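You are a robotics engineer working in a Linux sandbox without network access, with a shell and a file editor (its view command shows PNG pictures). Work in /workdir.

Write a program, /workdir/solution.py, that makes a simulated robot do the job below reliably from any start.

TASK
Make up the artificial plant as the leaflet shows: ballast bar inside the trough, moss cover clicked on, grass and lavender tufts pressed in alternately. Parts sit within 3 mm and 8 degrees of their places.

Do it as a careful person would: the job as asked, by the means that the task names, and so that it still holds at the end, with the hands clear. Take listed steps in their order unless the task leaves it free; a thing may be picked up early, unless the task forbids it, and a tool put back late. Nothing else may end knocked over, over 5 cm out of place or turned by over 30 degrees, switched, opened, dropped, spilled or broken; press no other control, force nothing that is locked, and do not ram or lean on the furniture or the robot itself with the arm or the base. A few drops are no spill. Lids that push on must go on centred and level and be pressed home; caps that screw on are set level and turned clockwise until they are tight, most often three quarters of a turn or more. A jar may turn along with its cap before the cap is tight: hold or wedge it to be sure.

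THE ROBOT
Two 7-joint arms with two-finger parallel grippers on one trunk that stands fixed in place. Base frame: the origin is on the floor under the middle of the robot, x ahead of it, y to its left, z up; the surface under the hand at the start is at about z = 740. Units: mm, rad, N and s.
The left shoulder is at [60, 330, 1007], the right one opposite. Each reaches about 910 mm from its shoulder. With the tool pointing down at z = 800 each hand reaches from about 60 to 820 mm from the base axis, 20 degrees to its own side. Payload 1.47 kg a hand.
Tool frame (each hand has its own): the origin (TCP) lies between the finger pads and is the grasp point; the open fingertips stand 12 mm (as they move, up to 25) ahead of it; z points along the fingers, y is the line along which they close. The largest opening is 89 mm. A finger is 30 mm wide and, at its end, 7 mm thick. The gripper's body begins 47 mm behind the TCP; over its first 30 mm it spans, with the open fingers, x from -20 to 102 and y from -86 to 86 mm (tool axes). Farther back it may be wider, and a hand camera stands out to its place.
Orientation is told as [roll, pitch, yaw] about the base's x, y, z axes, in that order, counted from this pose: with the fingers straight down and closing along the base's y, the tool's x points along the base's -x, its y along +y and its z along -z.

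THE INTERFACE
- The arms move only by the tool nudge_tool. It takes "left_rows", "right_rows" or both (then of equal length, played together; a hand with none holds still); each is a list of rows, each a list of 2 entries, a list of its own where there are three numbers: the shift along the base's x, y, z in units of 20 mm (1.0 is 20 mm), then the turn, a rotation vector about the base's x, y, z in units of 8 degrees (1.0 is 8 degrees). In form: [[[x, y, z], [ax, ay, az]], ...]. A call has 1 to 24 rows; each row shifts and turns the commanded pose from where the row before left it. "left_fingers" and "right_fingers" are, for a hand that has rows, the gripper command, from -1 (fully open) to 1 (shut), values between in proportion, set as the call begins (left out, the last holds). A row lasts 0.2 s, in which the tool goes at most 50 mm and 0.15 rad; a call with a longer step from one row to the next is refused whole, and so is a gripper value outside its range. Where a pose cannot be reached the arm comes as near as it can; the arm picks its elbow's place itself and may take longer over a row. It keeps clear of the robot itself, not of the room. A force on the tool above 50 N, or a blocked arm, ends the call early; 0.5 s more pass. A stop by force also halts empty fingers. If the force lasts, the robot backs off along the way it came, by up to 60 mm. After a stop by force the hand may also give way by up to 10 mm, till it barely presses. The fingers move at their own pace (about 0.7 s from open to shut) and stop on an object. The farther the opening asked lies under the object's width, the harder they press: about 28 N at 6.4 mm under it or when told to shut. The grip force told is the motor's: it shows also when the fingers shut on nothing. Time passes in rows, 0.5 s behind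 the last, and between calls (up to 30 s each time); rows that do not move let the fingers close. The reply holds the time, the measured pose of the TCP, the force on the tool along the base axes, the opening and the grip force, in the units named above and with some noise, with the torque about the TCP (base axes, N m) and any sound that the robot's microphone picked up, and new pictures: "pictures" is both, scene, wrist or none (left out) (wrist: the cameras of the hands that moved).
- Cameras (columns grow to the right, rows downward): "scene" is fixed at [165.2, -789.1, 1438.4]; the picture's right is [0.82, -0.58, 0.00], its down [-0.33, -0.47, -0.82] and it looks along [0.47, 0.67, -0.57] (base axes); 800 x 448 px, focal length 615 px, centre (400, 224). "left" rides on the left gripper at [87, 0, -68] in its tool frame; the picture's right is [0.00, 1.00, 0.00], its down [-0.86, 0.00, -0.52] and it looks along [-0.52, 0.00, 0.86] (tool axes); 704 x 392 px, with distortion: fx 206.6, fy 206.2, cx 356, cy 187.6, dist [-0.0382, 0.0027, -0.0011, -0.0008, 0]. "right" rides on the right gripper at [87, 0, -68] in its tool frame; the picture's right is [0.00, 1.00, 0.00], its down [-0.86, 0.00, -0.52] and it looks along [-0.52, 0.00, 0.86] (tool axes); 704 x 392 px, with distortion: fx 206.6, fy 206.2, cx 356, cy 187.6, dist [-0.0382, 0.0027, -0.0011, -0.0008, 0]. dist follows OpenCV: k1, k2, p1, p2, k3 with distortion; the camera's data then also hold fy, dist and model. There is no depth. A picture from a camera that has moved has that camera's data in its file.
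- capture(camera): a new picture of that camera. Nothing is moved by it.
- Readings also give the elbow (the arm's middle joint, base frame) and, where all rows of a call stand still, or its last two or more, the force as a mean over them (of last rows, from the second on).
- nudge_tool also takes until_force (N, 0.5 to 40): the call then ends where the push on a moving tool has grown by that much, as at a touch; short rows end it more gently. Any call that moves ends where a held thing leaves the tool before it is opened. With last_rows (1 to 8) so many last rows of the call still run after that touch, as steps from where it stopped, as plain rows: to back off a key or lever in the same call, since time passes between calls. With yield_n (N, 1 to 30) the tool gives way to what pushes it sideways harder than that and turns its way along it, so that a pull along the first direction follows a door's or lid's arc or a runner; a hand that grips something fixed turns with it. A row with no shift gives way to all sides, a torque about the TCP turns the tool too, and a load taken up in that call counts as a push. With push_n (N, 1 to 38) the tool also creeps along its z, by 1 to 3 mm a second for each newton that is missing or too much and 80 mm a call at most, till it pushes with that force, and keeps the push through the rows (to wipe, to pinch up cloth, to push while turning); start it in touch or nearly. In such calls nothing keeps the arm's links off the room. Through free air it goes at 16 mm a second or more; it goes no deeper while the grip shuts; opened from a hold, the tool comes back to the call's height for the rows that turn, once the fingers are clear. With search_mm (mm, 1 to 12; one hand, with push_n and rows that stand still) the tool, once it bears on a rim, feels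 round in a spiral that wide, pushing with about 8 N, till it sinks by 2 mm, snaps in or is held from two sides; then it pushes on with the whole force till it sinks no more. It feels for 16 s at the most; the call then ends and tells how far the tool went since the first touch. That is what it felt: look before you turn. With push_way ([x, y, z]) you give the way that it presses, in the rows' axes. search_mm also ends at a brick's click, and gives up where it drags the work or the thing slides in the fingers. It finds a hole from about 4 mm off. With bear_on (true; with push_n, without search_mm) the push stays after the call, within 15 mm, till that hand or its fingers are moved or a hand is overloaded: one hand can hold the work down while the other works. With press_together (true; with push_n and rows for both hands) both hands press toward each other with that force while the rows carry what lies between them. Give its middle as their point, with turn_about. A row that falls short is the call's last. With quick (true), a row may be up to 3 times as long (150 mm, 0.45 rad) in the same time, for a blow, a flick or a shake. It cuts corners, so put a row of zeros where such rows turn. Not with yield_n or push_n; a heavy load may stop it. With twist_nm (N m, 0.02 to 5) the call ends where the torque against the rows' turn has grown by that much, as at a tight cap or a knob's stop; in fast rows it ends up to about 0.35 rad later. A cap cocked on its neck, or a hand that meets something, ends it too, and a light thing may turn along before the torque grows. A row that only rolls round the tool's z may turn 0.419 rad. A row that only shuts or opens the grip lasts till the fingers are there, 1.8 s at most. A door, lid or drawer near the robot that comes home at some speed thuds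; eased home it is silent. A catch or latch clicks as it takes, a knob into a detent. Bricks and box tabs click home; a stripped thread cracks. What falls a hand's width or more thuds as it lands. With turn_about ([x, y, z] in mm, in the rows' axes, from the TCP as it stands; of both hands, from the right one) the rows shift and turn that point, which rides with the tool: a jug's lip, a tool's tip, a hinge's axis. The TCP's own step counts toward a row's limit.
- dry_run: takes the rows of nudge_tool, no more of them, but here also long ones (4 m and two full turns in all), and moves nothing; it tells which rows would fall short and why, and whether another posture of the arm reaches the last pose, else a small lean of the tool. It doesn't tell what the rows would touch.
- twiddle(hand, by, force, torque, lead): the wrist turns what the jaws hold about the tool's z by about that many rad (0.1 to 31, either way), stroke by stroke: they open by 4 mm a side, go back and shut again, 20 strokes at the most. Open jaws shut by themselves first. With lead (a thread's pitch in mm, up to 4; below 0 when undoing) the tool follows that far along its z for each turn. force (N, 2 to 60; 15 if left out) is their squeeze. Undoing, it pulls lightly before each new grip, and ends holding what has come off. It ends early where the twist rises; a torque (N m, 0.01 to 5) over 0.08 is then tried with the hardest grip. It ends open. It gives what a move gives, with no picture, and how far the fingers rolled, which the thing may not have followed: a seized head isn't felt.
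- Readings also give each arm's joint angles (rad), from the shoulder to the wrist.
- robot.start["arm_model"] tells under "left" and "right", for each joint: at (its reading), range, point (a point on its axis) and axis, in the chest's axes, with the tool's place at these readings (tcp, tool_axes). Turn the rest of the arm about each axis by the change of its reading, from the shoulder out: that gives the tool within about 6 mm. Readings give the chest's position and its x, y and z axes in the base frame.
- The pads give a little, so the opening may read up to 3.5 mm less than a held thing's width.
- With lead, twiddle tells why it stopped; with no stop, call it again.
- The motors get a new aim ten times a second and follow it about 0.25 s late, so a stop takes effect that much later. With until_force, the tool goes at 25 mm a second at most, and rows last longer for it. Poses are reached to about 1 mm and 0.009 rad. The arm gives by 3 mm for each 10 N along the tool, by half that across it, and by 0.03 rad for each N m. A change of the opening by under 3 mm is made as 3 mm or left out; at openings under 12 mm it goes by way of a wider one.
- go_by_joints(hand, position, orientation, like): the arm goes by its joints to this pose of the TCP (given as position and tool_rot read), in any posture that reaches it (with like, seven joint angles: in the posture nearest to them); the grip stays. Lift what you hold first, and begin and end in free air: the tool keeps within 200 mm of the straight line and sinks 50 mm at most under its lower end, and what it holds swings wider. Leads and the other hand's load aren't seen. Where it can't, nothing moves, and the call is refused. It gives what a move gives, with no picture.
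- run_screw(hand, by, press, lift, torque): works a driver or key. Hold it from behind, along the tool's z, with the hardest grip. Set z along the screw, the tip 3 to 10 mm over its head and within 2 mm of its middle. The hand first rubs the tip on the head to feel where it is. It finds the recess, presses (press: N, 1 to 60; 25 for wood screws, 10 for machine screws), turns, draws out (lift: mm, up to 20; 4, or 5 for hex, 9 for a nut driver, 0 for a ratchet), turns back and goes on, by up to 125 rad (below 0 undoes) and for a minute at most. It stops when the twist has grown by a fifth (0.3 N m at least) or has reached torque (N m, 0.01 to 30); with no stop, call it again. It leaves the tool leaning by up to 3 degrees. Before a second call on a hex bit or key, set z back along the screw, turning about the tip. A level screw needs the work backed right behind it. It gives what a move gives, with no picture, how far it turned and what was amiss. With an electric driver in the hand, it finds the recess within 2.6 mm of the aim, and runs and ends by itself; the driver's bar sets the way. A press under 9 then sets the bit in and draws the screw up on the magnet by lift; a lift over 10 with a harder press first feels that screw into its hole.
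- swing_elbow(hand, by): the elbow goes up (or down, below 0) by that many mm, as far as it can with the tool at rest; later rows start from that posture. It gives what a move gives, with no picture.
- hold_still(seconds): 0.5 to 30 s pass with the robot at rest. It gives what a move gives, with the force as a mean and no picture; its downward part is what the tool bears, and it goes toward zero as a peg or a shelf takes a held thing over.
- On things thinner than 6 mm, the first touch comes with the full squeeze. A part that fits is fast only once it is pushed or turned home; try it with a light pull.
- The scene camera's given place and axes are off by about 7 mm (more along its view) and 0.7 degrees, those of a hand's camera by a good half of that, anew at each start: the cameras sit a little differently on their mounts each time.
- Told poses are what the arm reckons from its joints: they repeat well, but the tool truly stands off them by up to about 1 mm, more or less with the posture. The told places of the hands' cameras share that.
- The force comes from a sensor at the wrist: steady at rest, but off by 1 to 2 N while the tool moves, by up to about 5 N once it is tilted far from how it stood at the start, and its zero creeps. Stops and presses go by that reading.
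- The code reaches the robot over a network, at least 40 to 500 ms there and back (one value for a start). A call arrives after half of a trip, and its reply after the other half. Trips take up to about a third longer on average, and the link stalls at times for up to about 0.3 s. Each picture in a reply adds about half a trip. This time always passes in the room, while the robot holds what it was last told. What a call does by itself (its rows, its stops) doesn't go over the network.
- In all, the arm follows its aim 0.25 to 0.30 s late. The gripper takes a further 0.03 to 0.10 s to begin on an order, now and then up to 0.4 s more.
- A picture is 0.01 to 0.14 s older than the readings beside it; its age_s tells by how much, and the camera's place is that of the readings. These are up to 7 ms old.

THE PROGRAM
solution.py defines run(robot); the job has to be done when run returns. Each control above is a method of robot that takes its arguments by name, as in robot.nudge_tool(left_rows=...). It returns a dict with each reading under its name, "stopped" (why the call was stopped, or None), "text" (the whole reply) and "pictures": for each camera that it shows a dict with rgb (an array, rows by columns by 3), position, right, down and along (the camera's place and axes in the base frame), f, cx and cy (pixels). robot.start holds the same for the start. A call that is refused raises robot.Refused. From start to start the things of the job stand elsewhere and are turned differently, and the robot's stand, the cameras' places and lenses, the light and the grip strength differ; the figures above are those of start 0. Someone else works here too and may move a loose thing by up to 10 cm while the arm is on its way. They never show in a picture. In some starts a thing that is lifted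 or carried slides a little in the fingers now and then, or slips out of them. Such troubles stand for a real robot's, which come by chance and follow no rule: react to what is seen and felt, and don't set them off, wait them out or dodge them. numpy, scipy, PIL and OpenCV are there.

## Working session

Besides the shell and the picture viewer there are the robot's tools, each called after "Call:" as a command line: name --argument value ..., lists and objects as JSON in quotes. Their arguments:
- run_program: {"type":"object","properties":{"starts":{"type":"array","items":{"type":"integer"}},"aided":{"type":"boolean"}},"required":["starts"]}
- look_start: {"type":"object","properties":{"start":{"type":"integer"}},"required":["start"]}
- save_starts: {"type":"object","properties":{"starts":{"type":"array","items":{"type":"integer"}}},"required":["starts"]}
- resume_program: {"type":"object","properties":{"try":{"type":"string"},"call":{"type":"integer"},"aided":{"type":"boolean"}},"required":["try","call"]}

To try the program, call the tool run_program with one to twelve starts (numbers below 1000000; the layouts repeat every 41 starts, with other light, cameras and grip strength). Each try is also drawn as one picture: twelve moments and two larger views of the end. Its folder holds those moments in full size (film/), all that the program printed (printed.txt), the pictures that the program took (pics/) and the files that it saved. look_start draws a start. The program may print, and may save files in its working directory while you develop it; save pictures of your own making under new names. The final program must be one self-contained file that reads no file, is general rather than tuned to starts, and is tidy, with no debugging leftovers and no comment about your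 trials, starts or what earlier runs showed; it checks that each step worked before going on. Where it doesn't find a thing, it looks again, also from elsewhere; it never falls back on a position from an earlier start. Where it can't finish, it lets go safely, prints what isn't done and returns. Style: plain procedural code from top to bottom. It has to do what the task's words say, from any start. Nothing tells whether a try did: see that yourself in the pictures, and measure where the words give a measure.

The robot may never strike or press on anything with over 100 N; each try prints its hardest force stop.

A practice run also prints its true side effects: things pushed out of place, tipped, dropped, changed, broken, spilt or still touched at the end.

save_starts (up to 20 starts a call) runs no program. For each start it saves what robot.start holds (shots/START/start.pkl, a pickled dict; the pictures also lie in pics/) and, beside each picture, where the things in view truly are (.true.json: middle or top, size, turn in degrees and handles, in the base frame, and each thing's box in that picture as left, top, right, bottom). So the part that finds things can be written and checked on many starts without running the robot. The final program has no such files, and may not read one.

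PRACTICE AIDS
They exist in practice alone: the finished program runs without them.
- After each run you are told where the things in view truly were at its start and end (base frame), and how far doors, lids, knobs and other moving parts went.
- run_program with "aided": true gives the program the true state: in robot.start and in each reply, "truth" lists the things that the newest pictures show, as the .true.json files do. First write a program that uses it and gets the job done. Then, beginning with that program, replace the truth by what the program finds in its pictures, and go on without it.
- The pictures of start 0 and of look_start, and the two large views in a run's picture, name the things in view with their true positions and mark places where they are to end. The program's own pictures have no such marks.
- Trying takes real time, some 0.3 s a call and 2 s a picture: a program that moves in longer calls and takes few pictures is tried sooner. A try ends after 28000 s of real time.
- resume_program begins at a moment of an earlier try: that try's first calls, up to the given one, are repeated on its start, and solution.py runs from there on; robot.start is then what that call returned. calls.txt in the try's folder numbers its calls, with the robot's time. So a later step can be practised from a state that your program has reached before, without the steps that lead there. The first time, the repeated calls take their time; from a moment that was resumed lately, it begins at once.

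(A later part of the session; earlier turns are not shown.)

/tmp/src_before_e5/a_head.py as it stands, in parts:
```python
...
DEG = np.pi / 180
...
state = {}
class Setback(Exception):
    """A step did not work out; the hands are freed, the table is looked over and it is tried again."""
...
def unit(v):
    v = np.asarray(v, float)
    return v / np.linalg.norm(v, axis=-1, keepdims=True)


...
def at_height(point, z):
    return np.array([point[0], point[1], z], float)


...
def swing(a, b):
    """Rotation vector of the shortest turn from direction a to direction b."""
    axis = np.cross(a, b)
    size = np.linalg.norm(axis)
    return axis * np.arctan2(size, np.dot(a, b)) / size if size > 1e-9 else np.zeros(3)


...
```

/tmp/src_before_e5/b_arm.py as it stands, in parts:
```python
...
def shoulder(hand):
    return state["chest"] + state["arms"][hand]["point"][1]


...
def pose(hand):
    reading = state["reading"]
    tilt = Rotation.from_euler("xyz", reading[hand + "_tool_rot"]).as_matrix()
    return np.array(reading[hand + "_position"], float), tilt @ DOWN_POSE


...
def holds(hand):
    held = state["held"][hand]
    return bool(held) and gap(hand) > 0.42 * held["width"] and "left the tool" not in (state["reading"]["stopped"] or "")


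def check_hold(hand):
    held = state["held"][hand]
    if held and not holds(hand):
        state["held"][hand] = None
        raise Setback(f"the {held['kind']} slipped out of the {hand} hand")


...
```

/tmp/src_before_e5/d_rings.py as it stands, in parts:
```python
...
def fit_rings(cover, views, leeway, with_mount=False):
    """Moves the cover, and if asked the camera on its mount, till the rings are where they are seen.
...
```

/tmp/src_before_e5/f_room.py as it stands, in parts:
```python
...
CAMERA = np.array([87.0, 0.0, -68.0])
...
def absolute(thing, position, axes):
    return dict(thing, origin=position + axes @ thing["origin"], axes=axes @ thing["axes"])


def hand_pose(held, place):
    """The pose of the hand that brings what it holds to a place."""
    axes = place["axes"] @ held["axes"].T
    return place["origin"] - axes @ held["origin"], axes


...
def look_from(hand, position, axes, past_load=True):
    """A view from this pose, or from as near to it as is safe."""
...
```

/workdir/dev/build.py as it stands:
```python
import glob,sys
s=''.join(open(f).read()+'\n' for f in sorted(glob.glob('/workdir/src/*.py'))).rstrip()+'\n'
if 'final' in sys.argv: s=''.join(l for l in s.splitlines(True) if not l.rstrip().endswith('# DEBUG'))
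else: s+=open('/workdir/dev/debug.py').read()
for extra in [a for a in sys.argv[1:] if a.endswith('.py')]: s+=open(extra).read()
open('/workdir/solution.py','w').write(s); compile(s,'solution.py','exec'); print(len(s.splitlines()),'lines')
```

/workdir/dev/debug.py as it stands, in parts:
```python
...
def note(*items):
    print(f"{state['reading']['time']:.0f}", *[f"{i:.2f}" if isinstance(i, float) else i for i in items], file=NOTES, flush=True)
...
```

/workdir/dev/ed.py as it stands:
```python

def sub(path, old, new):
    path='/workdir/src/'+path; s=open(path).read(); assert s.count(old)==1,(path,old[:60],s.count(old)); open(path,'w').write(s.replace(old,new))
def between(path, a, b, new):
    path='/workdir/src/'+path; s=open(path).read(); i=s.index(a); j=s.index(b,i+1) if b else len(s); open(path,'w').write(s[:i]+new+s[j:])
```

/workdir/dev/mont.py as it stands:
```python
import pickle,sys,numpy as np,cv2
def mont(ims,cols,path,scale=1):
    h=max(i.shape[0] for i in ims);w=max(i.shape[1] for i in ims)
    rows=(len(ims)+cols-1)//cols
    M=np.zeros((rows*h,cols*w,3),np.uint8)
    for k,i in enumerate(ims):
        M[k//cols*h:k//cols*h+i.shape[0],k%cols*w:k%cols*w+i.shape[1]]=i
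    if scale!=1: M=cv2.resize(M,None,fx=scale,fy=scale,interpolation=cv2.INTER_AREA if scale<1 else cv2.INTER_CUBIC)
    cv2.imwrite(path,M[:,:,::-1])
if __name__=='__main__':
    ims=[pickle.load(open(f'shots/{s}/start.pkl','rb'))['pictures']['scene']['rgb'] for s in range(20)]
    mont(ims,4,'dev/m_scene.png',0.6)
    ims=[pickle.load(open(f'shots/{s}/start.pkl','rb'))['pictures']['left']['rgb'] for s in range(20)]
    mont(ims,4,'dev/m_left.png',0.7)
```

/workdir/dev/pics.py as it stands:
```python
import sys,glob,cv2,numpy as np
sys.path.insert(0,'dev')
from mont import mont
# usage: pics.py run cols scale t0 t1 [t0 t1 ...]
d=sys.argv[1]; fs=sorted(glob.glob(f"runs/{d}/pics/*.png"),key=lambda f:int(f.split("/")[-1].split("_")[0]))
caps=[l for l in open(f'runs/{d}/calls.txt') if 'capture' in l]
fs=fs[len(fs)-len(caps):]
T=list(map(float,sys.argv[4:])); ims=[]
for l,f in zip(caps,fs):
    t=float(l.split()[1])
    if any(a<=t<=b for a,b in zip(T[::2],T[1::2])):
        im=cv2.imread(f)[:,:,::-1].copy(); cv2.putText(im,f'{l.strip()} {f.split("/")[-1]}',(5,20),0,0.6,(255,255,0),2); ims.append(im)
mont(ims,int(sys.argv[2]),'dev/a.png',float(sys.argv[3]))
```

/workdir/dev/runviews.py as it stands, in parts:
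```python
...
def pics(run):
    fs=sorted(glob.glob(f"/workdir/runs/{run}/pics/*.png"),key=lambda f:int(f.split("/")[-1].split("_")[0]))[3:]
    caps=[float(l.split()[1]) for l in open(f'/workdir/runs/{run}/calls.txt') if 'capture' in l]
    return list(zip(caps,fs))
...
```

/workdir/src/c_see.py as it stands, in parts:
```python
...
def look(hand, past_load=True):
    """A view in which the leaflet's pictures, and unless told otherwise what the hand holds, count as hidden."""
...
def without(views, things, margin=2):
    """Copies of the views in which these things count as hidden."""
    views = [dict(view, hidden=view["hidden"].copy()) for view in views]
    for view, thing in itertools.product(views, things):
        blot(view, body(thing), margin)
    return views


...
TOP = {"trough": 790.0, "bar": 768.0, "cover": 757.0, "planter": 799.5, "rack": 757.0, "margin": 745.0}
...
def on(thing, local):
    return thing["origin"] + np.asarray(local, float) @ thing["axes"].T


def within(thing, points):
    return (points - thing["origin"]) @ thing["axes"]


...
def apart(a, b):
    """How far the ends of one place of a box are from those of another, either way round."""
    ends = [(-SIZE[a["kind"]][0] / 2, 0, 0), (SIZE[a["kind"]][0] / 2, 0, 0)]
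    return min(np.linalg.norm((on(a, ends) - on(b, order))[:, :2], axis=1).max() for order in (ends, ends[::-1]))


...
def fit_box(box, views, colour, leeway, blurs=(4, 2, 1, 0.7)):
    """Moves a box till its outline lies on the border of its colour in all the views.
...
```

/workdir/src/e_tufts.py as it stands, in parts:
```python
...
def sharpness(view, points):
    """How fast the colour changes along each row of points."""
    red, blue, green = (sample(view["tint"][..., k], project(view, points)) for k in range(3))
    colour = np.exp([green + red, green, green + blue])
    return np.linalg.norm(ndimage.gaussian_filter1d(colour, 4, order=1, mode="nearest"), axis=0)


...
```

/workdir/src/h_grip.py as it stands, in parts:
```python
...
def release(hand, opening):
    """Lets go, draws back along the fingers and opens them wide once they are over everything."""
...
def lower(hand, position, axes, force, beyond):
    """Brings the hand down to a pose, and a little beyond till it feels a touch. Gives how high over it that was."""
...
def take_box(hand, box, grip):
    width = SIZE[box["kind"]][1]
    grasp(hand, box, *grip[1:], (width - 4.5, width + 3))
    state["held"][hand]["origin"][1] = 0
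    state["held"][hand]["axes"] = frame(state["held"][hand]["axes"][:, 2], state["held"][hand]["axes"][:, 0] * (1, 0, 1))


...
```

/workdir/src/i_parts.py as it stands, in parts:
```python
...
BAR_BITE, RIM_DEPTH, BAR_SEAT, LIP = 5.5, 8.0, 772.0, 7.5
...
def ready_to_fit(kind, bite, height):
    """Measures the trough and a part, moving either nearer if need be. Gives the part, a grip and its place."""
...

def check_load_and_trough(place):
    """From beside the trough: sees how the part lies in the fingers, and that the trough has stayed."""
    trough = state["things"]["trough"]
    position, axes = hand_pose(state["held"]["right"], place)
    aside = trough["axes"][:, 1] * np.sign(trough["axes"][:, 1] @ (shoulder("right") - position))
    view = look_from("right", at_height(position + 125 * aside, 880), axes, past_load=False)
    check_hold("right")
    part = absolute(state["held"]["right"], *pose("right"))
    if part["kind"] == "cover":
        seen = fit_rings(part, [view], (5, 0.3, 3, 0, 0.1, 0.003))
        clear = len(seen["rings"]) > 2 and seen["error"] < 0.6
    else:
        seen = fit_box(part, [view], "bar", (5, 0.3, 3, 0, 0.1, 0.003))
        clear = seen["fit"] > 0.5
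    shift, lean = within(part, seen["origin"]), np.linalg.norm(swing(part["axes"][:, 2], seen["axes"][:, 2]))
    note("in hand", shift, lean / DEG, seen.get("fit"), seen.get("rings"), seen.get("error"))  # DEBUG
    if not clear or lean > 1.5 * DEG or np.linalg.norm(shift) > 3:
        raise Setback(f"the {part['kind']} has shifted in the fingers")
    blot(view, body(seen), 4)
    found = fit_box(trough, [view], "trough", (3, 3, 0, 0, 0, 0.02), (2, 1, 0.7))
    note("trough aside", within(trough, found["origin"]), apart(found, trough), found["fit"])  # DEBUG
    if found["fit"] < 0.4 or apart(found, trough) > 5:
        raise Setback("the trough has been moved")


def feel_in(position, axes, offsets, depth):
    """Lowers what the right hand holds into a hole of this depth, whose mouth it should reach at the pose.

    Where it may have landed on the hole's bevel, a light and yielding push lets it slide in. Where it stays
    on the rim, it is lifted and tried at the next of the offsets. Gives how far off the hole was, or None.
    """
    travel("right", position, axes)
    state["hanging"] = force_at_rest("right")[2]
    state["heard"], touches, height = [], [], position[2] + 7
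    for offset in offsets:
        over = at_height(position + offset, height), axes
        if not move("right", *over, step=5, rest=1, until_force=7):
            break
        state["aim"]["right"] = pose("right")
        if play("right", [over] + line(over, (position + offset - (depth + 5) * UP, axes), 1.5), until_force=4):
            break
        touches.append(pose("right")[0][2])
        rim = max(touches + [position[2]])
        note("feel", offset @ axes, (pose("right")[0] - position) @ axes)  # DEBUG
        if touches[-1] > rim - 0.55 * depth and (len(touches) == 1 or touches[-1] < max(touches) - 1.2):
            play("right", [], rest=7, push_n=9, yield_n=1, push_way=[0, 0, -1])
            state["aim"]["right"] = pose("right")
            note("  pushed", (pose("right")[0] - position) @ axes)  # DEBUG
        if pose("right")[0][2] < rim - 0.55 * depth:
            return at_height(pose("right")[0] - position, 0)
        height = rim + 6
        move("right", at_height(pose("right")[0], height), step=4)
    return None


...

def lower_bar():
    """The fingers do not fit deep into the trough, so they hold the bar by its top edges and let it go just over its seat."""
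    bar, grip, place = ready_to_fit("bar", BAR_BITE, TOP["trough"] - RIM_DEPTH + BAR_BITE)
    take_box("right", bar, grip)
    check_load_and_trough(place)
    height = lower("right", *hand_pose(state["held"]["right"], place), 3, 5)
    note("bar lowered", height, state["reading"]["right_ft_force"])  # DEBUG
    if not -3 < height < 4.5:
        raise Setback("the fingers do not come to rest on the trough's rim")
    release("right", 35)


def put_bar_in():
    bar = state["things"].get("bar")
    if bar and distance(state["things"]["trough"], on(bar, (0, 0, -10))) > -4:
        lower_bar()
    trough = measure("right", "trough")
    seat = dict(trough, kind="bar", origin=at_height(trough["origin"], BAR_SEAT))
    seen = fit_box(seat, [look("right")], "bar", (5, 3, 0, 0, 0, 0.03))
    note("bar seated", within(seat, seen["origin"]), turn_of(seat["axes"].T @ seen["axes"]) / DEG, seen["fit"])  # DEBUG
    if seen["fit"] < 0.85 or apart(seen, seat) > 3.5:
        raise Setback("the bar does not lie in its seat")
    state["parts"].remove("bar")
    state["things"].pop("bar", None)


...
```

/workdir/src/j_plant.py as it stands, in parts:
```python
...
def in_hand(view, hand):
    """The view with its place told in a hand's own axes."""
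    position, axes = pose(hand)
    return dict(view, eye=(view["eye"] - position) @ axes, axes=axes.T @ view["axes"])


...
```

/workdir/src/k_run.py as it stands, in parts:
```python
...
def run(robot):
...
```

View /workdir/dev/a.png

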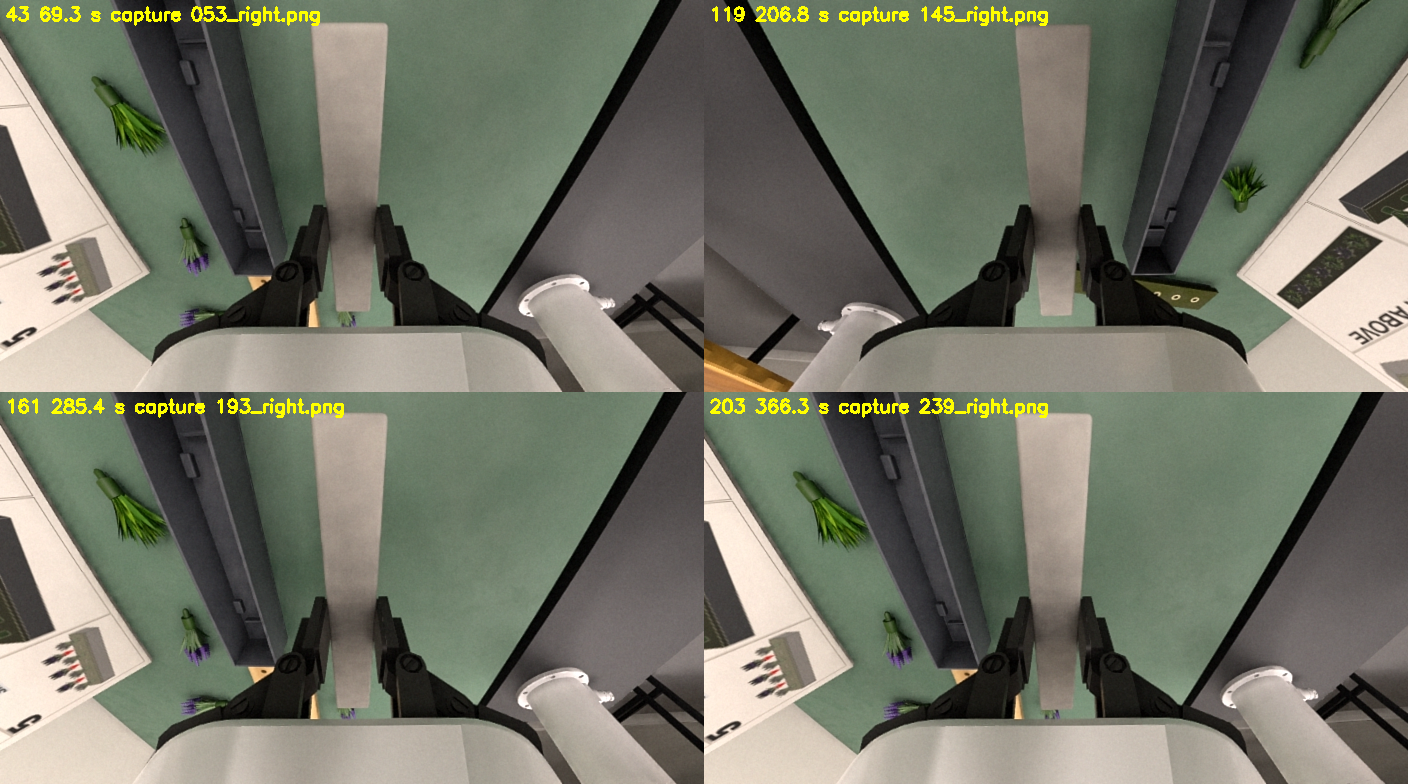

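```bash
cd /workdir && cat > /tmp/e.py <<'EOF'
import sys; sys.path.insert(0,'/workdir/dev')
from ed import *
between('i_parts.py','def check_load_and_trough','def feel_in','''def check_trough(place):
    """Carries a part to beside its place and sees that the trough has stayed. Gives that view."""
    trough = state["things"]["trough"]
    position, axes = hand_pose(state["held"]["right"], place)
    aside = trough["axes"][:, 1] * np.sign(trough["axes"][:, 1] @ (shoulder("right") - position))
    view = look_from("right", at_height(position + state["dice"].uniform(115, 135) * aside, 880), axes, past_load=False)
    check_hold("right")
    part = absolute(state["held"]["right"], *pose("right"))
    found = fit_box(trough, without([view], [part], 4), "trough", (3, 3, 0, 0, 0, 0.02), (2, 1, 0.7))
    note("trough aside", within(trough, found["origin"]), apart(found, trough), found["fit"])  # DEBUG
    if found["fit"] < 0.4 or apart(found, trough) > 5:
        raise Setback("the trough has been moved")
    return view


''')
between('i_parts.py','def lower_bar','def put_bar_in','''def bar_end(view):
    """How far off its place the right camera shows the rear end of the bar that this hand holds."""
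    end = min(on(state["held"]["right"], [(-100, 0, 0), (100, 0, 0)]), key=lambda end: end[0])
    steps, edge = np.arange(-56, 57) / 8, end + np.outer(np.arange(-10, 11), (0, 1, 0))
    points = edge[:, None] + np.outer(steps, unit(np.cross(end - CAMERA, (0, 1, 0))))
    note("bar end", steps[sharpness(in_hand(view, "right"), points).mean(axis=0).argmax()], end)  # DEBUG
    return steps[sharpness(in_hand(view, "right"), points).mean(axis=0).argmax()]


def lower_bar():
    """Holds the bar by its top edges, as the fingers do not fit deep into the trough, and lets go just over its seat."""
    bar, grip, place = ready_to_fit("bar", BAR_BITE, TOP["trough"] - RIM_DEPTH + BAR_BITE)
    take_box("right", bar, grip)
    end = bar_end(look("right"))
    if abs(bar_end(check_trough(place)) - end) > 1.5:
        raise Setback("the bar has shifted in the fingers")
    height = lower("right", *hand_pose(state["held"]["right"], place), 3, 5)
    note("bar lowered", height, state["reading"]["right_ft_force"])  # DEBUG
    if not -3 < height < 4.5:
        raise Setback("the fingers do not come to rest on the trough's rim")
    release("right", 35)


''')
sub('i_parts.py','''    check_load_and_trough(place)
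    offsets =''','''    view = check_trough(place)
    cover = absolute(state["held"]["right"], *pose("right"))
    seen = fit_rings(cover, [view], (5, 0.3, 3, 0, 0.1, 0.003))
    shift, lean = seen["origin"] - cover["origin"], swing(cover["axes"][:, 2], seen["axes"][:, 2])
    note("in hand", within(cover, seen["origin"]), np.linalg.norm(lean) / DEG, seen["rings"], seen["error"])  # DEBUG
    if len(seen["rings"]) < 3 or seen["error"] > 0.6 or np.linalg.norm(shift) > 3 or np.linalg.norm(lean) > 1.5 * DEG:
        raise Setback("the cover has shifted in the fingers")
    offsets =''')
EOF
python3 /tmp/e.py; for d in runs/02[4-9]_* runs/03*; do grep -E "in hand.*\] 0\.[0-9]*$|in hand.*\[[0-9], " $d/notes.txt | grep -v "None None" | sed "s/^/$(basename $d) /"; done | cut -c1-150; grep -h "trough aside" runs/02[4-9]_*/notes.txt runs/03*/notes.txt | awk '{print $(NF-1), $NF}' | sort -n | tail -8
```

```text
024_start100 155 in hand [0.02 0.66 0.54] 0.24 1.00 [2, 3, 4, 5] 0.24
024_start101 115 in hand [ 3.24 -0.8   0.38] 0.33 1.00 [2, 3, 4, 5] 0.17
024_start101 188 in hand [-1.07 -0.05  0.1 ] 0.17 1.00 [1, 2, 3, 4] 0.06
024_start102 106 in hand [-1.29 -1.37  0.2 ] 0.01 1.00 [2, 3, 4, 5] 0.31
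024_start103 126 in hand [ 2.2   1.3  -0.02] 0.10 1.00 [2, 3, 4, 5] 0.29
024_start104 139 in hand [0.14 0.42 0.19] 0.08 1.00 [1, 2, 3, 4] 0.11
024_start105 99 in hand [1.87 0.45 0.65] 0.16 1.00 [2, 3, 4, 5] 0.13
024_start106 93 in hand [ 0.31 -0.67  0.29] 0.40 1.00 [1, 2, 3, 4] 0.22
024_start107 98 in hand [ 0.32 -1.2   0.63] 0.03 1.00 [2, 3, 4, 5] 0.25
026_start110 156 in hand [-0.18 -1.5   0.08] 0.01 1.00 [2, 3, 4, 5] 0.20
026_start111 105 in hand [0.56 1.57 0.28] 0.08 1.00 [2, 3, 4, 5] 0.18
026_start112 215 in hand [-0.53 -1.23  0.2 ] 0.10 1.00 [2, 3, 4, 5] 0.31
026_start112 274 in hand [ 0.18 -1.18  0.28] 0.19 1.00 [2, 3, 4, 5] 0.20
026_start113 219 in hand [0.62 0.78 0.31] 0.12 1.00 [2, 3, 4, 5] 0.19
026_start113 277 in hand [0.8  0.96 0.48] 0.14 1.00 [2, 3, 4, 5] 0.26
026_start114 118 in hand [ 0.47 -0.03  0.58] 0.14 1.00 [2, 3, 4, 5] 0.02
026_start115 166 in hand [-0.96  0.82  0.29] 0.14 1.00 [2, 3, 4, 5] 0.19
026_start116 376 in hand [-0.54  0.91 -0.07] 0.21 1.00 [2, 3, 4, 5] 0.18
026_start117 152 in hand [-0.34  0.61  0.27] 0.13 1.00 [2, 3, 4, 5] 0.35
027_start114 116 in hand [-0.16 -0.46  0.09] 0.16 1.00 [2, 3, 4, 5] 0.13
027_start118 98 in hand [ 0.07 -1.27  0.11] 0.18 1.00 [2, 3, 4, 5] 0.18
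027_start119 343 in hand [-0.2   1.12  0.25] 0.10 1.00 [2, 3, 4, 5] 0.20
027_start120 129 in hand [-0.58  0.98 -0.04] 0.10 1.00 [1, 2, 3, 4] 0.19
027_start123 114 in hand [0.75 0.33 0.01] 0.09 1.00 [1, 2, 3, 4] 0.13
027_start124 277 in hand [ 0.38 -0.94 -0.01] 0.06 1.00 [1, 2, 3, 4] 0.23
027_start124 454 in hand [ 0.04 -0.7   0.14] 0.11 1.00 [1, 2, 3, 4] 0.17
027_start124 663 in hand [-0.85 -1.17 -0.07] 0.10 1.00 [2, 3, 4, 5] 0.21
027_start125 106 in hand [-0.56 -1.33  0.28] 0.09 1.00 [1, 2, 3, 4] 0.23
027_start125 406 in hand [ 0.13 -0.12  0.15] 0.05 1.00 [1, 2, 3, 4] 0.14
027_start126 140 in hand [-1.43  1.69 -0.07] 0.19 1.00 [1, 2, 3, 4] 0.27
028_start114 184 in hand [-0.32 -0.41  0.55] 0.02 1.00 [2, 3, 4, 5] 0.19
028_start118 100 in hand [ 0.26 -1.24 -0.12] 0.11 1.00 [2, 3, 4, 5] 0.19
029_start127 102 in hand [-1.04  0.54 -0.21] 0.17 1.00 [2, 3, 4, 5] 0.17
029_start128 245 in hand [-0.22  0.22 -0.02] 0.22 1.00 [2, 3, 4, 5] 0.06
029_start129 202 in hand [0.21 0.11 0.01] 0.19 1.00 [2, 3, 4, 5] 0.06
029_start130 224 in hand [0.65 0.37 0.03] 0.17 1.00 [2, 3, 4, 5] 0.11
029_start131 101 in hand [-0.57 -1.73  0.21] 0.15 1.00 [2, 3, 4, 5] 0.23
029_start132 112 in hand [ 3.   -0.37  0.54] 0.24 1.00 [2, 3, 4, 5] 0.13
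029_start132 184 in hand [-0.68  0.02  0.06] 0.19 1.00 [1, 2, 3, 4] 0.09
029_start134 135 in hand [ 0.47 -1.19  0.22] 0.07 1.00 [2, 3, 4, 5] 0.17
029_start136 115 in hand [-0.93  1.25 -0.14] 0.11 1.00 [1, 2, 3, 4] 0.20
029_start137 175 in hand [ 0.14  0.82 -0.1 ] 0.06 1.00 [2, 3, 4, 5] 0.16
029_start138 182 in hand [-1.16  1.47 -0.48] 0.27 1.00 [1, 2, 3, 4] 0.20
030_start128 115 in hand [-0.75  0.02 -0.03] 0.26 1.00 [2, 3, 4, 5] 0.14
030_start133 217 in hand [ 1.99  1.71 -0.05] 0.13 1.00 [2, 3, 4, 5] 0.34
030_start135 156 in hand [-0.08  0.47 -0.1 ] 0.02 1.00 [1, 2, 3, 4] 0.15
030_start138 109 in hand [-0.85  1.32 -0.04] 0.07 1.00 [1, 2, 3, 4] 0.23
031_start139 100 in hand [ 0.38 -0.04  0.49] 0.21 1.00 [1, 2, 3, 4] 0.15
031_start140 97 in hand [-0.05 -1.67  0.31] 0.03 1.00 [2, 3, 4, 5] 0.28
031_start141 218 in hand [ 0.49 -1.4  -0.57] 0.13 1.00 [2, 3, 4, 5] 0.19
031_start142 105 in hand [0.11 0.73 0.13] 0.10 1.00 [2, 3, 4, 5] 0.29
031_start143 106 in hand [0.65 1.13 0.28] 0.08 1.00 [2, 3, 4, 5] 0.26
031_start144 316 in hand [-1.33 -1.61  0.32] 0.12 1.00 [2, 3, 4, 5] 0.17
031_start145 409 in hand [ 0.6  -0.8   0.23] 0.38 1.00 [1, 2, 3, 4] 0.18
031_start146 98 in hand [-0.81 -1.38  0.29] 0.05 1.00 [2, 3, 4, 5] 0.18
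031_start147 106 in hand [ 0.36 -0.82  0.54] 0.33 1.00 [1, 2, 3, 4] 0.20
031_start148 114 in hand [-0.4   0.97 -0.06] 0.01 1.00 [2, 3, 4, 5] 0.37
031_start149 128 in hand [-1.27 -0.2   0.39] 0.16 1.00 [2, 3, 4, 5] 0.10
031_start150 116 in hand [0.77 0.88 0.47] 0.40 1.00 [2, 3, 4, 5] 0.20
3.56 0.99
3.65 0.96
3.67 1.00
4.07 0.99
4.32 0.95
4.37 1.00
4.45 0.97
5.26 0.96
```

```bash
cd /workdir && cat > /tmp/e.py <<'EOF'
import sys; sys.path.insert(0,'/workdir/dev')
from ed import *
sub('i_parts.py','np.linalg.norm(shift) > 3 or','np.linalg.norm(shift) > 4 or')
sub('i_parts.py','apart(found, trough) > 5','apart(found, trough) > 7')
EOF
python3 /tmp/e.py; python3 dev/build.py
```

```text
1938 lines
```

Call:
run_program --starts '[151,152,153,154,155,156,157,158,159,160,161,162]'

```text
start 151: the program ran to its end; ended at 1471 s after 864 calls; force stops 0; side effects: none; picture: runs/032_start151/film.png
truly, at the start (base frame, mm): plant trough middle [471.0, -156.0, 765.0], turned -171.0 degrees; ballast bar middle [760.0, -435.0, 754.0], turned 154.0 degrees; moss cover middle [563.0, -284.0, 748.0], turned 5.0 degrees; grass tuft middle [764.0, 74.0, 753.0], turned -49.0 degrees; lavender tuft middle [552.0, 419.0, 753.0], turned 69.0 degrees; grass tuft middle [567.0, 9.0, 753.0], turned -155.0 degrees; lavender tuft middle [651.0, 12.0, 753.0], turned -161.0 degrees; grass tuft middle [748.0, 211.0, 753.0], turned -26.0 degrees; lavender tuft middle [428.0, 194.0, 753.0], turned -126.0 degrees; grass tuft middle [666.0, 271.0, 759.0], turned 132.0 degrees; tuft rack middle [600.0, 195.0, 748.0], turned -90.0 degrees
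truly, at the end (base frame, mm): plant trough middle [544.0, -260.0, 765.0], turned -150.0 degrees; moss cover middle [544.0, -260.0, 791.0], turned 30.0 degrees; grass tuft middle [645.0, -201.0, 832.0], turned -45.0 degrees; lavender tuft middle [476.0, -299.0, 832.0], turned -75.0 degrees; grass tuft middle [510.0, -279.0, 832.0], turned -106.0 degrees; lavender tuft middle [544.0, -260.0, 832.0], turned -76.0 degrees; grass tuft middle [578.0, -240.0, 832.0], turned -176.0 degrees; lavender tuft middle [611.0, -221.0, 832.0], turned 164.0 degrees; grass tuft middle [443.0, -318.0, 832.0], turned -20.0 degrees; tuft rack middle [600.0, 195.0, 748.0], turned -90.0 degrees
Setback: the grass slipped out of the right hand.
Setback: the grass slipped out of the left hand.
Setback: the lavender tuft is not where it was.
Setback: the lavender slipped out of the left hand.
Setback: the lavender slipped out of the left hand.
Setback: the lavender slipped out of the right hand.
The plant is made up.

start 152: the program ran to its end; ended at 1351 s after 808 calls; force stops 0; side effects: none; picture: runs/032_start152/film.png
truly, at the start (base frame, mm): plant trough middle [430.0, -46.0, 765.0], turned 133.0 degrees; ballast bar middle [685.0, -351.0, 754.0], turned -20.0 degrees; moss cover middle [680.0, -133.0, 748.0], turned 102.0 degrees; grass tuft middle [678.0, 115.0, 753.0], turned 85.0 degrees; lavender tuft middle [626.0, 68.0, 753.0], turned -87.0 degrees; grass tuft middle [484.0, 259.0, 759.0], turned -68.0 degrees; lavender tuft middle [534.0, 482.0, 753.0], turned 65.0 degrees; grass tuft middle [384.0, 149.0, 753.0], turned -113.0 degrees; lavender tuft middle [469.0, 361.0, 757.0], turned -121.0 degrees; grass tuft middle [684.0, 280.0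, 753.0], turned -147.0 degrees; tuft rack middle [550.0, 245.0, 748.0], turned -90.0 degrees
truly, at the end (base frame, mm): plant trough middle [542.0, -281.0, 765.0], turned 150.0 degrees; moss cover middle [542.0, -281.0, 791.0], turned 150.0 degrees; grass tuft middle [508.0, -261.0, 832.0], turned -144.0 degrees; lavender tuft middle [542.0, -281.0, 832.0], turned -140.0 degrees; grass tuft middle [441.0, -222.0, 832.0], turned 47.0 degrees; lavender tuft middle [475.0, -242.0, 832.0], turned -161.0 degrees; grass tuft middle [576.0, -300.0, 832.0], turned -138.0 degrees; lavender tuft middle [610.0, -319.0, 832.0], turned -136.0 degrees; grass tuft middle [644.0, -339.0, 832.0], turned -76.0 degrees; tuft rack middle [549.0, 243.0, 748.0], turned -90.0 degrees
Setback: the bar has shifted in the fingers.
Setback: the cover slipped out of the right hand.
Setback: the grass slipped out of the right hand.
Setback: the grass slipped out of the right hand.
The plant is made up.

start 153: the program ran to its end; ended at 1267 s after 736 calls; force stops 0; side effects: none; picture: runs/032_start153/film.png
truly, at the start (base frame, mm): plant trough middle [565.0, -40.0, 765.0], turned -91.0 degrees; ballast bar middle [513.0, -388.0, 754.0], turned 136.0 degrees; moss cover middle [590.0, -253.0, 748.0], turned -1.0 degrees; grass tuft middle [669.0, 422.0, 753.0], turned -60.0 degrees; lavender tuft middle [665.0, 152.0, 753.0], turned 63.0 degrees; grass tuft middle [409.0, 14.0, 753.0], turned -105.0 degrees; lavender tuft middle [430.0, 385.0, 753.0], turned 166.0 degrees; grass tuft middle [450.0, -92.0, 753.0], turned -130.0 degrees; lavender tuft middle [309.0, 159.0, 753.0], turned 158.0 degrees; grass tuft middle [687.0, 285.0, 753.0],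 turned -109.0 degrees; tuft rack middle [550.0, 245.0, 748.0], turned -90.0 degrees; leaflet middle [851.0, 35.0, 873.0], turned -93.0 degrees
truly, at the end (base frame, mm): plant trough middle [606.0, -382.0, 765.0], turned -90.0 degrees; moss cover middle [606.0, -382.0, 791.0], turned 90.0 degrees; grass tuft middle [606.0, -421.0, 832.0], turned 164.0 degrees; lavender tuft middle [606.0, -382.0, 832.0], turned -45.0 degrees; grass tuft middle [607.0, -343.0, 832.0], turned 152.0 degrees; lavender tuft middle [606.0, -460.0, 832.0], turned 174.0 degrees; grass tuft middle [606.0, -499.0, 832.0], turned 135.0 degrees; lavender tuft middle [607.0, -304.0, 832.0], turned 162.0 degrees; grass tuft middle [607.0, -265.0, 832.0], turned 14.0 degrees; tuft rack middle [549.0, 247.0, 748.0], turned -90.0 degrees
Setback: the lavender slipped out of the left hand.
Setback: the lavender slipped out of the left hand.
Setback: the lavender slipped out of the left hand.
Setback: no lavender tuft is to be seen.
The plant is made up.

start 154: the program ran to its end; ended at 1344 s after 736 calls; force stops 0; side effects: none; picture: runs/032_start154/film.png
truly, at the start (base frame, mm): plant trough middle [475.0, -129.0, 765.0], turned -142.0 degrees; ballast bar middle [502.0, -454.0, 754.0], turned 60.0 degrees; moss cover middle [643.0, -302.0, 748.0], turned -4.0 degrees; grass tuft middle [681.0, 169.0, 753.0], turned -58.0 degrees; lavender tuft middle [633.0, 280.0, 753.0], turned -135.0 degrees; grass tuft middle [335.0, 115.0, 753.0], turned 37.0 degrees; lavender tuft middle [689.0, 13.0, 753.0], turned -103.0 degrees; grass tuft middle [654.0, 81.0, 753.0], turned -93.0 degrees; lavender tuft middle [523.0, 48.0, 753.0], turned 71.0 degrees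; grass tuft middle [707.0, 326.0, 753.0], turned 72.0 degrees; tuft rack middle [550.0, 195.0, 748.0], turned -90.0 degrees; leaflet middle [852.0, 9.0, 873.0], turned -89.0 degrees
truly, at the end (base frame, mm): plant trough middle [543.0, -279.0, 765.0], turned -120.0 degrees; moss cover middle [543.0, -279.0, 791.0], turned 60.0 degrees; grass tuft middle [562.0, -245.0, 832.0], turned -16.0 degrees; lavender tuft middle [582.0, -211.0, 832.0], turned -172.0 degrees; grass tuft middle [601.0, -178.0, 832.0], turned -39.0 degrees; lavender tuft middle [543.0, -279.0, 832.0], turned 15.0 degrees; grass tuft middle [524.0, -313.0, 832.0], turned -14.0 degrees; lavender tuft middle [504.0, -347.0, 832.0], turned -75.0 degrees; grass tuft middle [485.0, -381.0, 832.0], turned -19.0 degrees; tuft rack middle [550.0, 195.0, 748.0], turned -90.0 degrees
Setback: the bar has shifted in the fingers.
Setback: the bar slipped out of the right hand.
Setback: the grass slipped out of the left hand.
The plant is made up.

start 155: the program ran to its end; ended at 1080 s after 646 calls; force stops 0; side effects: none; picture: runs/032_start155/film.png
truly, at the start (base frame, mm): plant trough middle [610.0, -80.0, 765.0], turned -90.0 degrees; ballast bar middle [666.0, -388.0, 754.0], turned -132.0 degrees; moss cover middle [723.0, -138.0, 748.0], turned 75.0 degrees; grass tuft middle [436.0, 24.0, 753.0], turned 137.0 degrees; lavender tuft middle [478.0, -69.0, 753.0], turned 54.0 degrees; grass tuft middle [734.0, 259.0, 753.0], turned -137.0 degrees; lavender tuft middle [498.0, 173.0, 753.0], turned -87.0 degrees; grass tuft middle [538.0, 7.0, 753.0], turned 160.0 degrees; lavender tuft middle [750.0, 74.0, 753.0], turned -58.0 degrees; grass tuft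 middle [469.0, 305.0, 753.0], turned 89.0 degrees; tuft rack middle [600.0, 195.0, 748.0], turned -90.0 degrees
truly, at the end (base frame, mm): plant trough middle [662.0, -299.0, 765.0], turned -90.0 degrees; moss cover middle [662.0, -299.0, 791.0], turned 90.0 degrees; grass tuft middle [661.0, -416.0, 832.0], turned 165.0 degrees; lavender tuft middle [662.0, -299.0, 832.0], turned -60.0 degrees; grass tuft middle [662.0, -260.0, 832.0], turned 47.0 degrees; lavender tuft middle [661.0, -377.0, 832.0], turned 135.0 degrees; grass tuft middle [662.0, -338.0, 832.0], turned -166.0 degrees; lavender tuft middle [662.0, -221.0, 832.0], turned 8.0 degrees; grass tuft middle [663.0, -182.0, 832.0], turned 12.0 degrees; tuft rack middle [600.0, 195.0, 748.0], turned -90.0 degrees
Setback: the planter slipped out of the right hand.
The plant is made up.

start 156: the program ran to its end; ended at 986 s after 603 calls; force stops 0; side effects: none; picture: runs/032_start156/film.png
truly, at the start (base frame, mm): plant trough middle [460.0, 5.0, 765.0], turned -16.0 degrees; ballast bar middle [720.0, -323.0, 754.0], turned 21.0 degrees; moss cover middle [565.0, -150.0, 748.0], turned 13.0 degrees; grass tuft middle [430.0, 519.0, 753.0], turned -4.0 degrees; lavender tuft middle [736.0, 179.0, 753.0], turned -134.0 degrees; grass tuft middle [626.0, 531.0, 753.0], turned -13.0 degrees; lavender tuft middle [744.0, 297.0, 753.0], turned 30.0 degrees; grass tuft middle [539.0, 292.0, 760.0], turned -151.0 degrees; lavender tuft middle [455.0, 193.0, 753.0], turned -41.0 degrees; grass tuft middle [607.0, 164.0, 753.0], turned -67.0 degrees; tuft rack middle [600.0, 345.0, 748.0], turned -90.0 degrees
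truly, at the end (base frame, mm): plant trough middle [541.0, -199.0, 765.0], turned 30.0 degrees; moss cover middle [541.0, -199.0, 791.0], turned -150.0 degrees; grass tuft middle [575.0, -180.0, 832.0], turned -75.0 degrees; lavender tuft middle [474.0, -238.0, 832.0], turned -44.0 degrees; grass tuft middle [642.0, -141.0, 832.0], turned -41.0 degrees; lavender tuft middle [609.0, -160.0, 832.0], turned -49.0 degrees; grass tuft middle [507.0, -219.0, 832.0], turned -65.0 degrees; lavender tuft middle [541.0, -199.0, 832.0], turned -37.0 degrees; grass tuft middle [440.0, -258.0, 832.0], turned -76.0 degrees; tuft rack middle [600.0, 345.0, 748.0], turned -90.0 degrees
The plant is made up.

start 157: the program ran to its end; ended at 1568 s after 909 calls; force stops 0; side effects: none; picture: runs/032_start157/film.png
truly, at the start (base frame, mm): plant trough middle [686.0, -24.0, 765.0], turned 98.0 degrees; ballast bar middle [651.0, -405.0, 754.0], turned 23.0 degrees; moss cover middle [511.0, -263.0, 748.0], turned -179.0 degrees; grass tuft middle [681.0, 355.0, 753.0], turned 10.0 degrees; lavender tuft middle [375.0, 215.0, 757.0], turned -129.0 degrees; grass tuft middle [409.0, 289.0, 761.0], turned 171.0 degrees; lavender tuft middle [452.0, 18.0, 753.0], turned 77.0 degrees; grass tuft middle [420.0, -179.0, 753.0], turned 138.0 degrees; lavender tuft middle [548.0, -121.0, 753.0], turned 72.0 degrees; grass tuft middle [498.0, -61.0, 753.0], turned -92.0 degrees; tuft rack middle [457.0, 173.0, 748.0], turned -82.0 degrees
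truly, at the end (base frame, mm): plant trough middle [543.0, -480.0, 765.0], turned 180.0 degrees; moss cover middle [543.0, -480.0, 791.0], turned 180.0 degrees; grass tuft middle [426.0, -479.0, 832.0], turned -75.0 degrees; lavender tuft middle [465.0, -479.0, 832.0], turned -87.0 degrees; grass tuft middle [504.0, -479.0, 832.0], turned -105.0 degrees; lavender tuft middle [543.0, -480.0, 832.0], turned 14.0 degrees; grass tuft middle [660.0, -480.0, 832.0], turned -45.0 degrees; lavender tuft middle [621.0, -480.0, 832.0], turned -103.0 degrees; grass tuft middle [582.0, -480.0, 832.0], turned -59.0 degrees; tuft rack middle [457.0, 171.0, 748.0], turned -82.0 degrees
Setback: the bar slipped out of the right hand.
Setback: the grass slipped out of the left hand.
Setback: the tuft does not sit well in the right hand.
Setback: the tuft does not sit well in the right hand.
The plant is made up.

start 158: the program ran to its end; ended at 479 s after 308 calls; force stops 0; side effects: none; picture: runs/032_start158/film.png
truly, at the start (base frame, mm): plant trough middle [551.0, -94.0, 765.0], turned 3.0 degrees; ballast bar middle [581.0, -367.0, 754.0], turned -31.0 degrees; moss cover middle [558.0, -200.0, 748.0], turned 0.0 degrees; grass tuft middle [699.0, 106.0, 753.0], turned -178.0 degrees; lavender tuft middle [330.0, 276.0, 753.0], turned 46.0 degrees; grass tuft middle [708.0, 269.0, 753.0], turned 124.0 degrees; lavender tuft middle [437.0, 224.0, 753.0], turned 4.0 degrees; grass tuft middle [568.0, -6.0, 753.0], turned 177.0 degrees; lavender tuft middle [601.0, 63.0, 753.0], turned 172.0 degrees; grass tuft middle [440.0, 70.0, 753.0], turned 59.0 degrees; tuft rack middle [550.0, 295.0, 748.0], turned -90.0 degrees
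truly, at the end (base frame, mm): plant trough middle [551.0, -94.0, 765.0], turned 3.0 degrees; ballast bar middle [562.0, -380.0, 754.0], turned 0.0 degrees; moss cover middle [558.0, -200.0, 748.0], turned 0.0 degrees; grass tuft middle [699.0, 106.0, 753.0], turned -178.0 degrees; lavender tuft middle [330.0, 276.0, 753.0], turned 46.0 degrees; grass tuft middle [708.0, 269.0, 753.0], turned 124.0 degrees; lavender tuft middle [437.0, 224.0, 753.0], turned 4.0 degrees; grass tuft middle [568.0, -6.0, 753.0], turned 177.0 degrees; lavender tuft middle [601.0, 63.0, 753.0], turned 172.0 degrees; grass tuft middle [440.0, 70.0, 753.0], turned 59.0 degrees; tuft rack middle [550.0, 295.0, 748.0], turned -90.0 degrees
truly, parts that move: light switch rocker turns from -7 (shut) to 7 (open) degrees: 7 at the start, 7 to 7 on the way, 7 at the end
Setback: the bar has shifted in the fingers.
Setback: the bar has shifted in the fingers.
Setback: the bar has shifted in the fingers.
Setback: the bar has shifted in the fingers.
Setback: the bar has shifted in the fingers.
Setback: the bar has shifted in the fingers.
Setback: the bar has shifted in the fingers.
Not done: the bar, the cover and the tufts.

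start 159: the program ran to its end; ended at 1112 s after 596 calls; force stops 0; side effects: none; picture: runs/032_start159/film.png
truly, at the start (base frame, mm): plant trough middle [522.0, -116.0, 765.0], turned -168.0 degrees; ballast bar middle [672.0, -515.0, 754.0], turned 33.0 degrees; moss cover middle [598.0, -256.0, 748.0], turned 3.0 degrees; grass tuft middle [732.0, 321.0, 753.0], turned 105.0 degrees; lavender tuft middle [442.0, -23.0, 753.0], turned -90.0 degrees; grass tuft middle [714.0, 66.0, 753.0], turned -172.0 degrees; lavender tuft middle [598.0, 35.0, 753.0], turned 98.0 degrees; grass tuft middle [648.0, 184.0, 757.0], turned 92.0 degrees; lavender tuft middle [439.0, 238.0, 753.0], turned -21.0 degrees; grass tuft middle [595.0, 375.0, 753.0], turned 89.0 degrees; tuft rack middle [561.0, 189.0, 748.0], turned -115.0 degrees
truly, at the end (base frame, mm): plant trough middle [563.0, -259.0, 765.0], turned -120.0 degrees; moss cover middle [563.0, -259.0, 791.0], turned 60.0 degrees; grass tuft middle [504.0, -360.0, 832.0], turned -12.0 degrees; lavender tuft middle [602.0, -191.0, 832.0], turned -17.0 degrees; grass tuft middle [582.0, -225.0, 832.0], turned 23.0 degrees; lavender tuft middle [524.0, -326.0, 832.0], turned -71.0 degrees; grass tuft middle [621.0, -157.0, 832.0], turned -45.0 degrees; lavender tuft middle [563.0, -259.0, 832.0], turned 15.0 degrees; grass tuft middle [543.0, -292.0, 832.0], turned -40.0 degrees; tuft rack middle [561.0, 189.0, 748.0], turned -115.0 degrees
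truly, parts that move: light switch rocker turns from -7 (shut) to 7 (open) degrees: 7 at the start, 7 to 7 on the way, 7 at the end
The plant is made up.

start 160: the program ran to its end; ended at 1546 s after 739 calls; force stops 0; side effects: none; picture: runs/032_start160/film.png
truly, at the start (base frame, mm): plant trough middle [610.0, -30.0, 765.0], turned -90.0 degrees; ballast bar middle [497.0, -306.0, 754.0], turned 106.0 degrees; moss cover middle [732.0, -104.0, 748.0], turned 82.0 degrees; grass tuft middle [404.0, 223.0, 753.0], turned -115.0 degrees; lavender tuft middle [711.0, 185.0, 753.0], turned -138.0 degrees; grass tuft middle [423.0, 17.0, 753.0], turned 124.0 degrees; lavender tuft middle [523.0, -83.0, 753.0], turned -155.0 degrees; grass tuft middle [660.0, 276.0, 761.0], turned 114.0 degrees; lavender tuft middle [662.0, 333.0, 761.0], turned 123.0 degrees; grass tuft middle [702.0, 122.0, 753.0], turned 92.0 degrees; tuft rack middle [600.0, 245.0, 748.0], turned -90.0 degrees
truly, at the end (base frame, mm): plant trough middle [602.0, -340.0, 765.0], turned -120.0 degrees; moss cover middle [602.0, -340.0, 791.0], turned 60.0 degrees; grass tuft middle [543.0, -442.0, 832.0], turned -76.0 degrees; lavender tuft middle [602.0, -340.0, 832.0], turned -15.0 degrees; grass tuft middle [582.0, -374.0, 832.0], turned -46.0 degrees; lavender tuft middle [641.0, -273.0, 832.0], turned 111.0 degrees; grass tuft middle [661.0, -239.0, 832.0], turned -16.0 degrees; lavender tuft middle [562.0, -408.0, 832.0], turned -31.0 degrees; grass tuft middle [621.0, -307.0, 832.0], turned 84.0 degrees; tuft rack middle [600.0, 245.0, 748.0], turned -90.0 degrees
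Setback: the grass slipped out of the right hand.
Setback: something is in the way of the fingers at the grass.
Setback: the lavender slipped out of the right hand.
The plant is made up.

start 161: the program ran to its end; ended at 1062 s after 609 calls; force stops 0; side effects: none; picture: runs/032_start161/film.png
truly, at the start (base frame, mm): plant trough middle [409.0, -35.0, 765.0], turned 77.0 degrees; ballast bar middle [587.0, -156.0, 754.0], turned 171.0 degrees; moss cover middle [567.0, -269.0, 748.0], turned 166.0 degrees; grass tuft middle [440.0, 337.0, 753.0], turned -67.0 degrees; lavender tuft middle [780.0, 374.0, 753.0], turned -6.0 degrees; grass tuft middle [319.0, 212.0, 753.0], turned -108.0 degrees; lavender tuft middle [321.0, 285.0, 753.0], turned 8.0 degrees; grass tuft middle [637.0, 68.0, 753.0], turned 159.0 degrees; lavender tuft middle [686.0, 282.0, 753.0], turned 172.0 degrees; grass tuft middle [650.0, -52.0, 753.0], turned -17.0 degrees; tuft rack middle [550.0, 245.0, 748.0], turned -90.0 degrees; leaflet middle [846.0, -4.0, 873.0], turned -86.0 degrees
truly, at the end (base frame, mm): plant trough middle [481.0, -343.0, 765.0], turned 60.0 degrees; moss cover middle [481.0, -343.0, 791.0], turned 60.0 degrees; grass tuft middle [500.0, -309.0, 832.0], turned -46.0 degrees; lavender tuft middle [481.0, -343.0, 832.0], turned -34.0 degrees; grass tuft middle [539.0, -242.0, 832.0], turned 13.0 degrees; lavender tuft middle [520.0, -275.0, 832.0], turned -44.0 degrees; grass tuft middle [422.0, -444.0, 832.0], turned -40.0 degrees; lavender tuft middle [441.0, -410.0, 832.0], turned -43.0 degrees; grass tuft middle [461.0, -376.0, 832.0], turned -15.0 degrees; tuft rack middle [550.0, 245.0, 748.0], turned -90.0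 degrees
truly, parts that move: light switch rocker turns from -7 (shut) to 7 (open) degrees: 7 at the start, 7 to 7 on the way, 7 at the end
The plant is made up.

start 162: the program ran to its end; ended at 1045 s after 619 calls; force stops 0; side effects: none; picture: runs/032_start162/film.png
truly, at the start (base frame, mm): plant trough middle [477.0, -66.0, 765.0], turned -144.0 degrees; ballast bar middle [614.0, -477.0, 754.0], turned 137.0 degrees; moss cover middle [558.0, -300.0, 748.0], turned -168.0 degrees; grass tuft middle [755.0, 142.0, 753.0], turned -89.0 degrees; lavender tuft middle [733.0, 368.0, 753.0], turned 112.0 degrees; grass tuft middle [692.0, -6.0, 753.0], turned 54.0 degrees; lavender tuft middle [717.0, 216.0, 753.0], turned -127.0 degrees; grass tuft middle [431.0, 102.0, 753.0], turned -103.0 degrees; lavender tuft middle [540.0, 149.0, 762.0], turned -94.0 degrees; grass tuft middle [445.0, 302.0, 753.0], turned 124.0 degrees; tuft rack middle [600.0, 195.0, 748.0], turned -90.0 degrees
truly, at the end (base frame, mm): plant trough middle [541.0, -258.0, 765.0], turned -150.0 degrees; moss cover middle [541.0, -258.0, 791.0], turned -150.0 degrees; grass tuft middle [642.0, -200.0, 832.0], turned -51.0 degrees; lavender tuft middle [541.0, -258.0, 832.0], turned -22.0 degrees; grass tuft middle [575.0, -239.0, 832.0], turned -73.0 degrees; lavender tuft middle [608.0, -220.0, 832.0], turned -74.0 degrees; grass tuft middle [439.0, -316.0, 832.0], turned -48.0 degrees; lavender tuft middle [473.0, -297.0, 832.0], turned -74.0 degrees; grass tuft middle [507.0, -278.0, 832.0], turned -81.0 degrees; tuft rack middle [600.0, 195.0, 748.0], turned -90.0 degrees
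The plant is made up.
```

```bash
cd /workdir; for d in runs/032_*; do echo -n "$(basename $d) "; grep -E "bar end|bar slipped|bar lowered" $d/notes.txt | awk '{printf "%s:%s%s ", $1, ($3=="end"?"":$3), $4} END {print ""}'; done; grep -E "bar end|grasp|calibrate" runs/032_start158/notes.txt | head -8; python3 - <<'EOF'
import re
ts=[l.split()[0] for l in open('/workdir/runs/032_start158/notes.txt') if 'bar end' in l][:4]
import subprocess
subprocess.run(['python3','dev/pics.py','032_start158','2','1']+[str(float(t)+d) for t in ts for d in (-1.5,0.6)])
EOF
```

```text
032_start151 62:-0.12 68:-0.75 75:lowered0.40 
032_start152 65:-1.00 72:-4.88 137:-0.88 142:-1.00 149:lowered0.60 
032_start153 62:-0.62 68:-0.12 75:lowered-0.20 
032_start154 68:-0.38 76:-2.25 151:-0.88 153:thebar 206:-0.75 214:-1.50 222:lowered1.10 
032_start155 63:-0.50 69:-0.38 76:lowered1.00 
032_start156 61:0.00 67:0.25 74:lowered-0.10 
032_start157 60:0.25 63:thebar 120:0.38 125:1.12 132:lowered1.20 
032_start158 61:-0.38 65:3.88 132:-0.12 136:2.88 195:-0.62 199:4.00 262:-1.12 266:2.38 330:-1.12 334:4.12 392:-0.88 396:2.38 456:-0.50 460:3.12 
032_start159 70:-0.38 76:-0.38 84:lowered1.10 
032_start160 81:-0.50 88:-0.12 96:lowered0.80 
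032_start161 61:-0.50 67:0.12 74:lowered1.50 
032_start162 61:-0.88 70:-1.38 77:lowered0.60 
22 STEP calibrate ('right', 'cover') 0
41 calibrate right [ 2.88  1.75 -0.62  0.    0.01  0.  ] 18 0.16 <cover [ 557.5 -200.2  757. ] h0.2>
59 grasp right bar 30.00 [0.11 0.14 0.37]
61 bar end -0.38 [-100.     0.    19.7]
65 bar end 3.88 [-100.     0.    19.7]
130 grasp right bar 30.00 [ 0.51 -0.18 -0.33]
132 bar end -0.12 [-100.65    0.     18.7 ]
136 bar end 2.88 [-100.65    0.     18.7 ]
```

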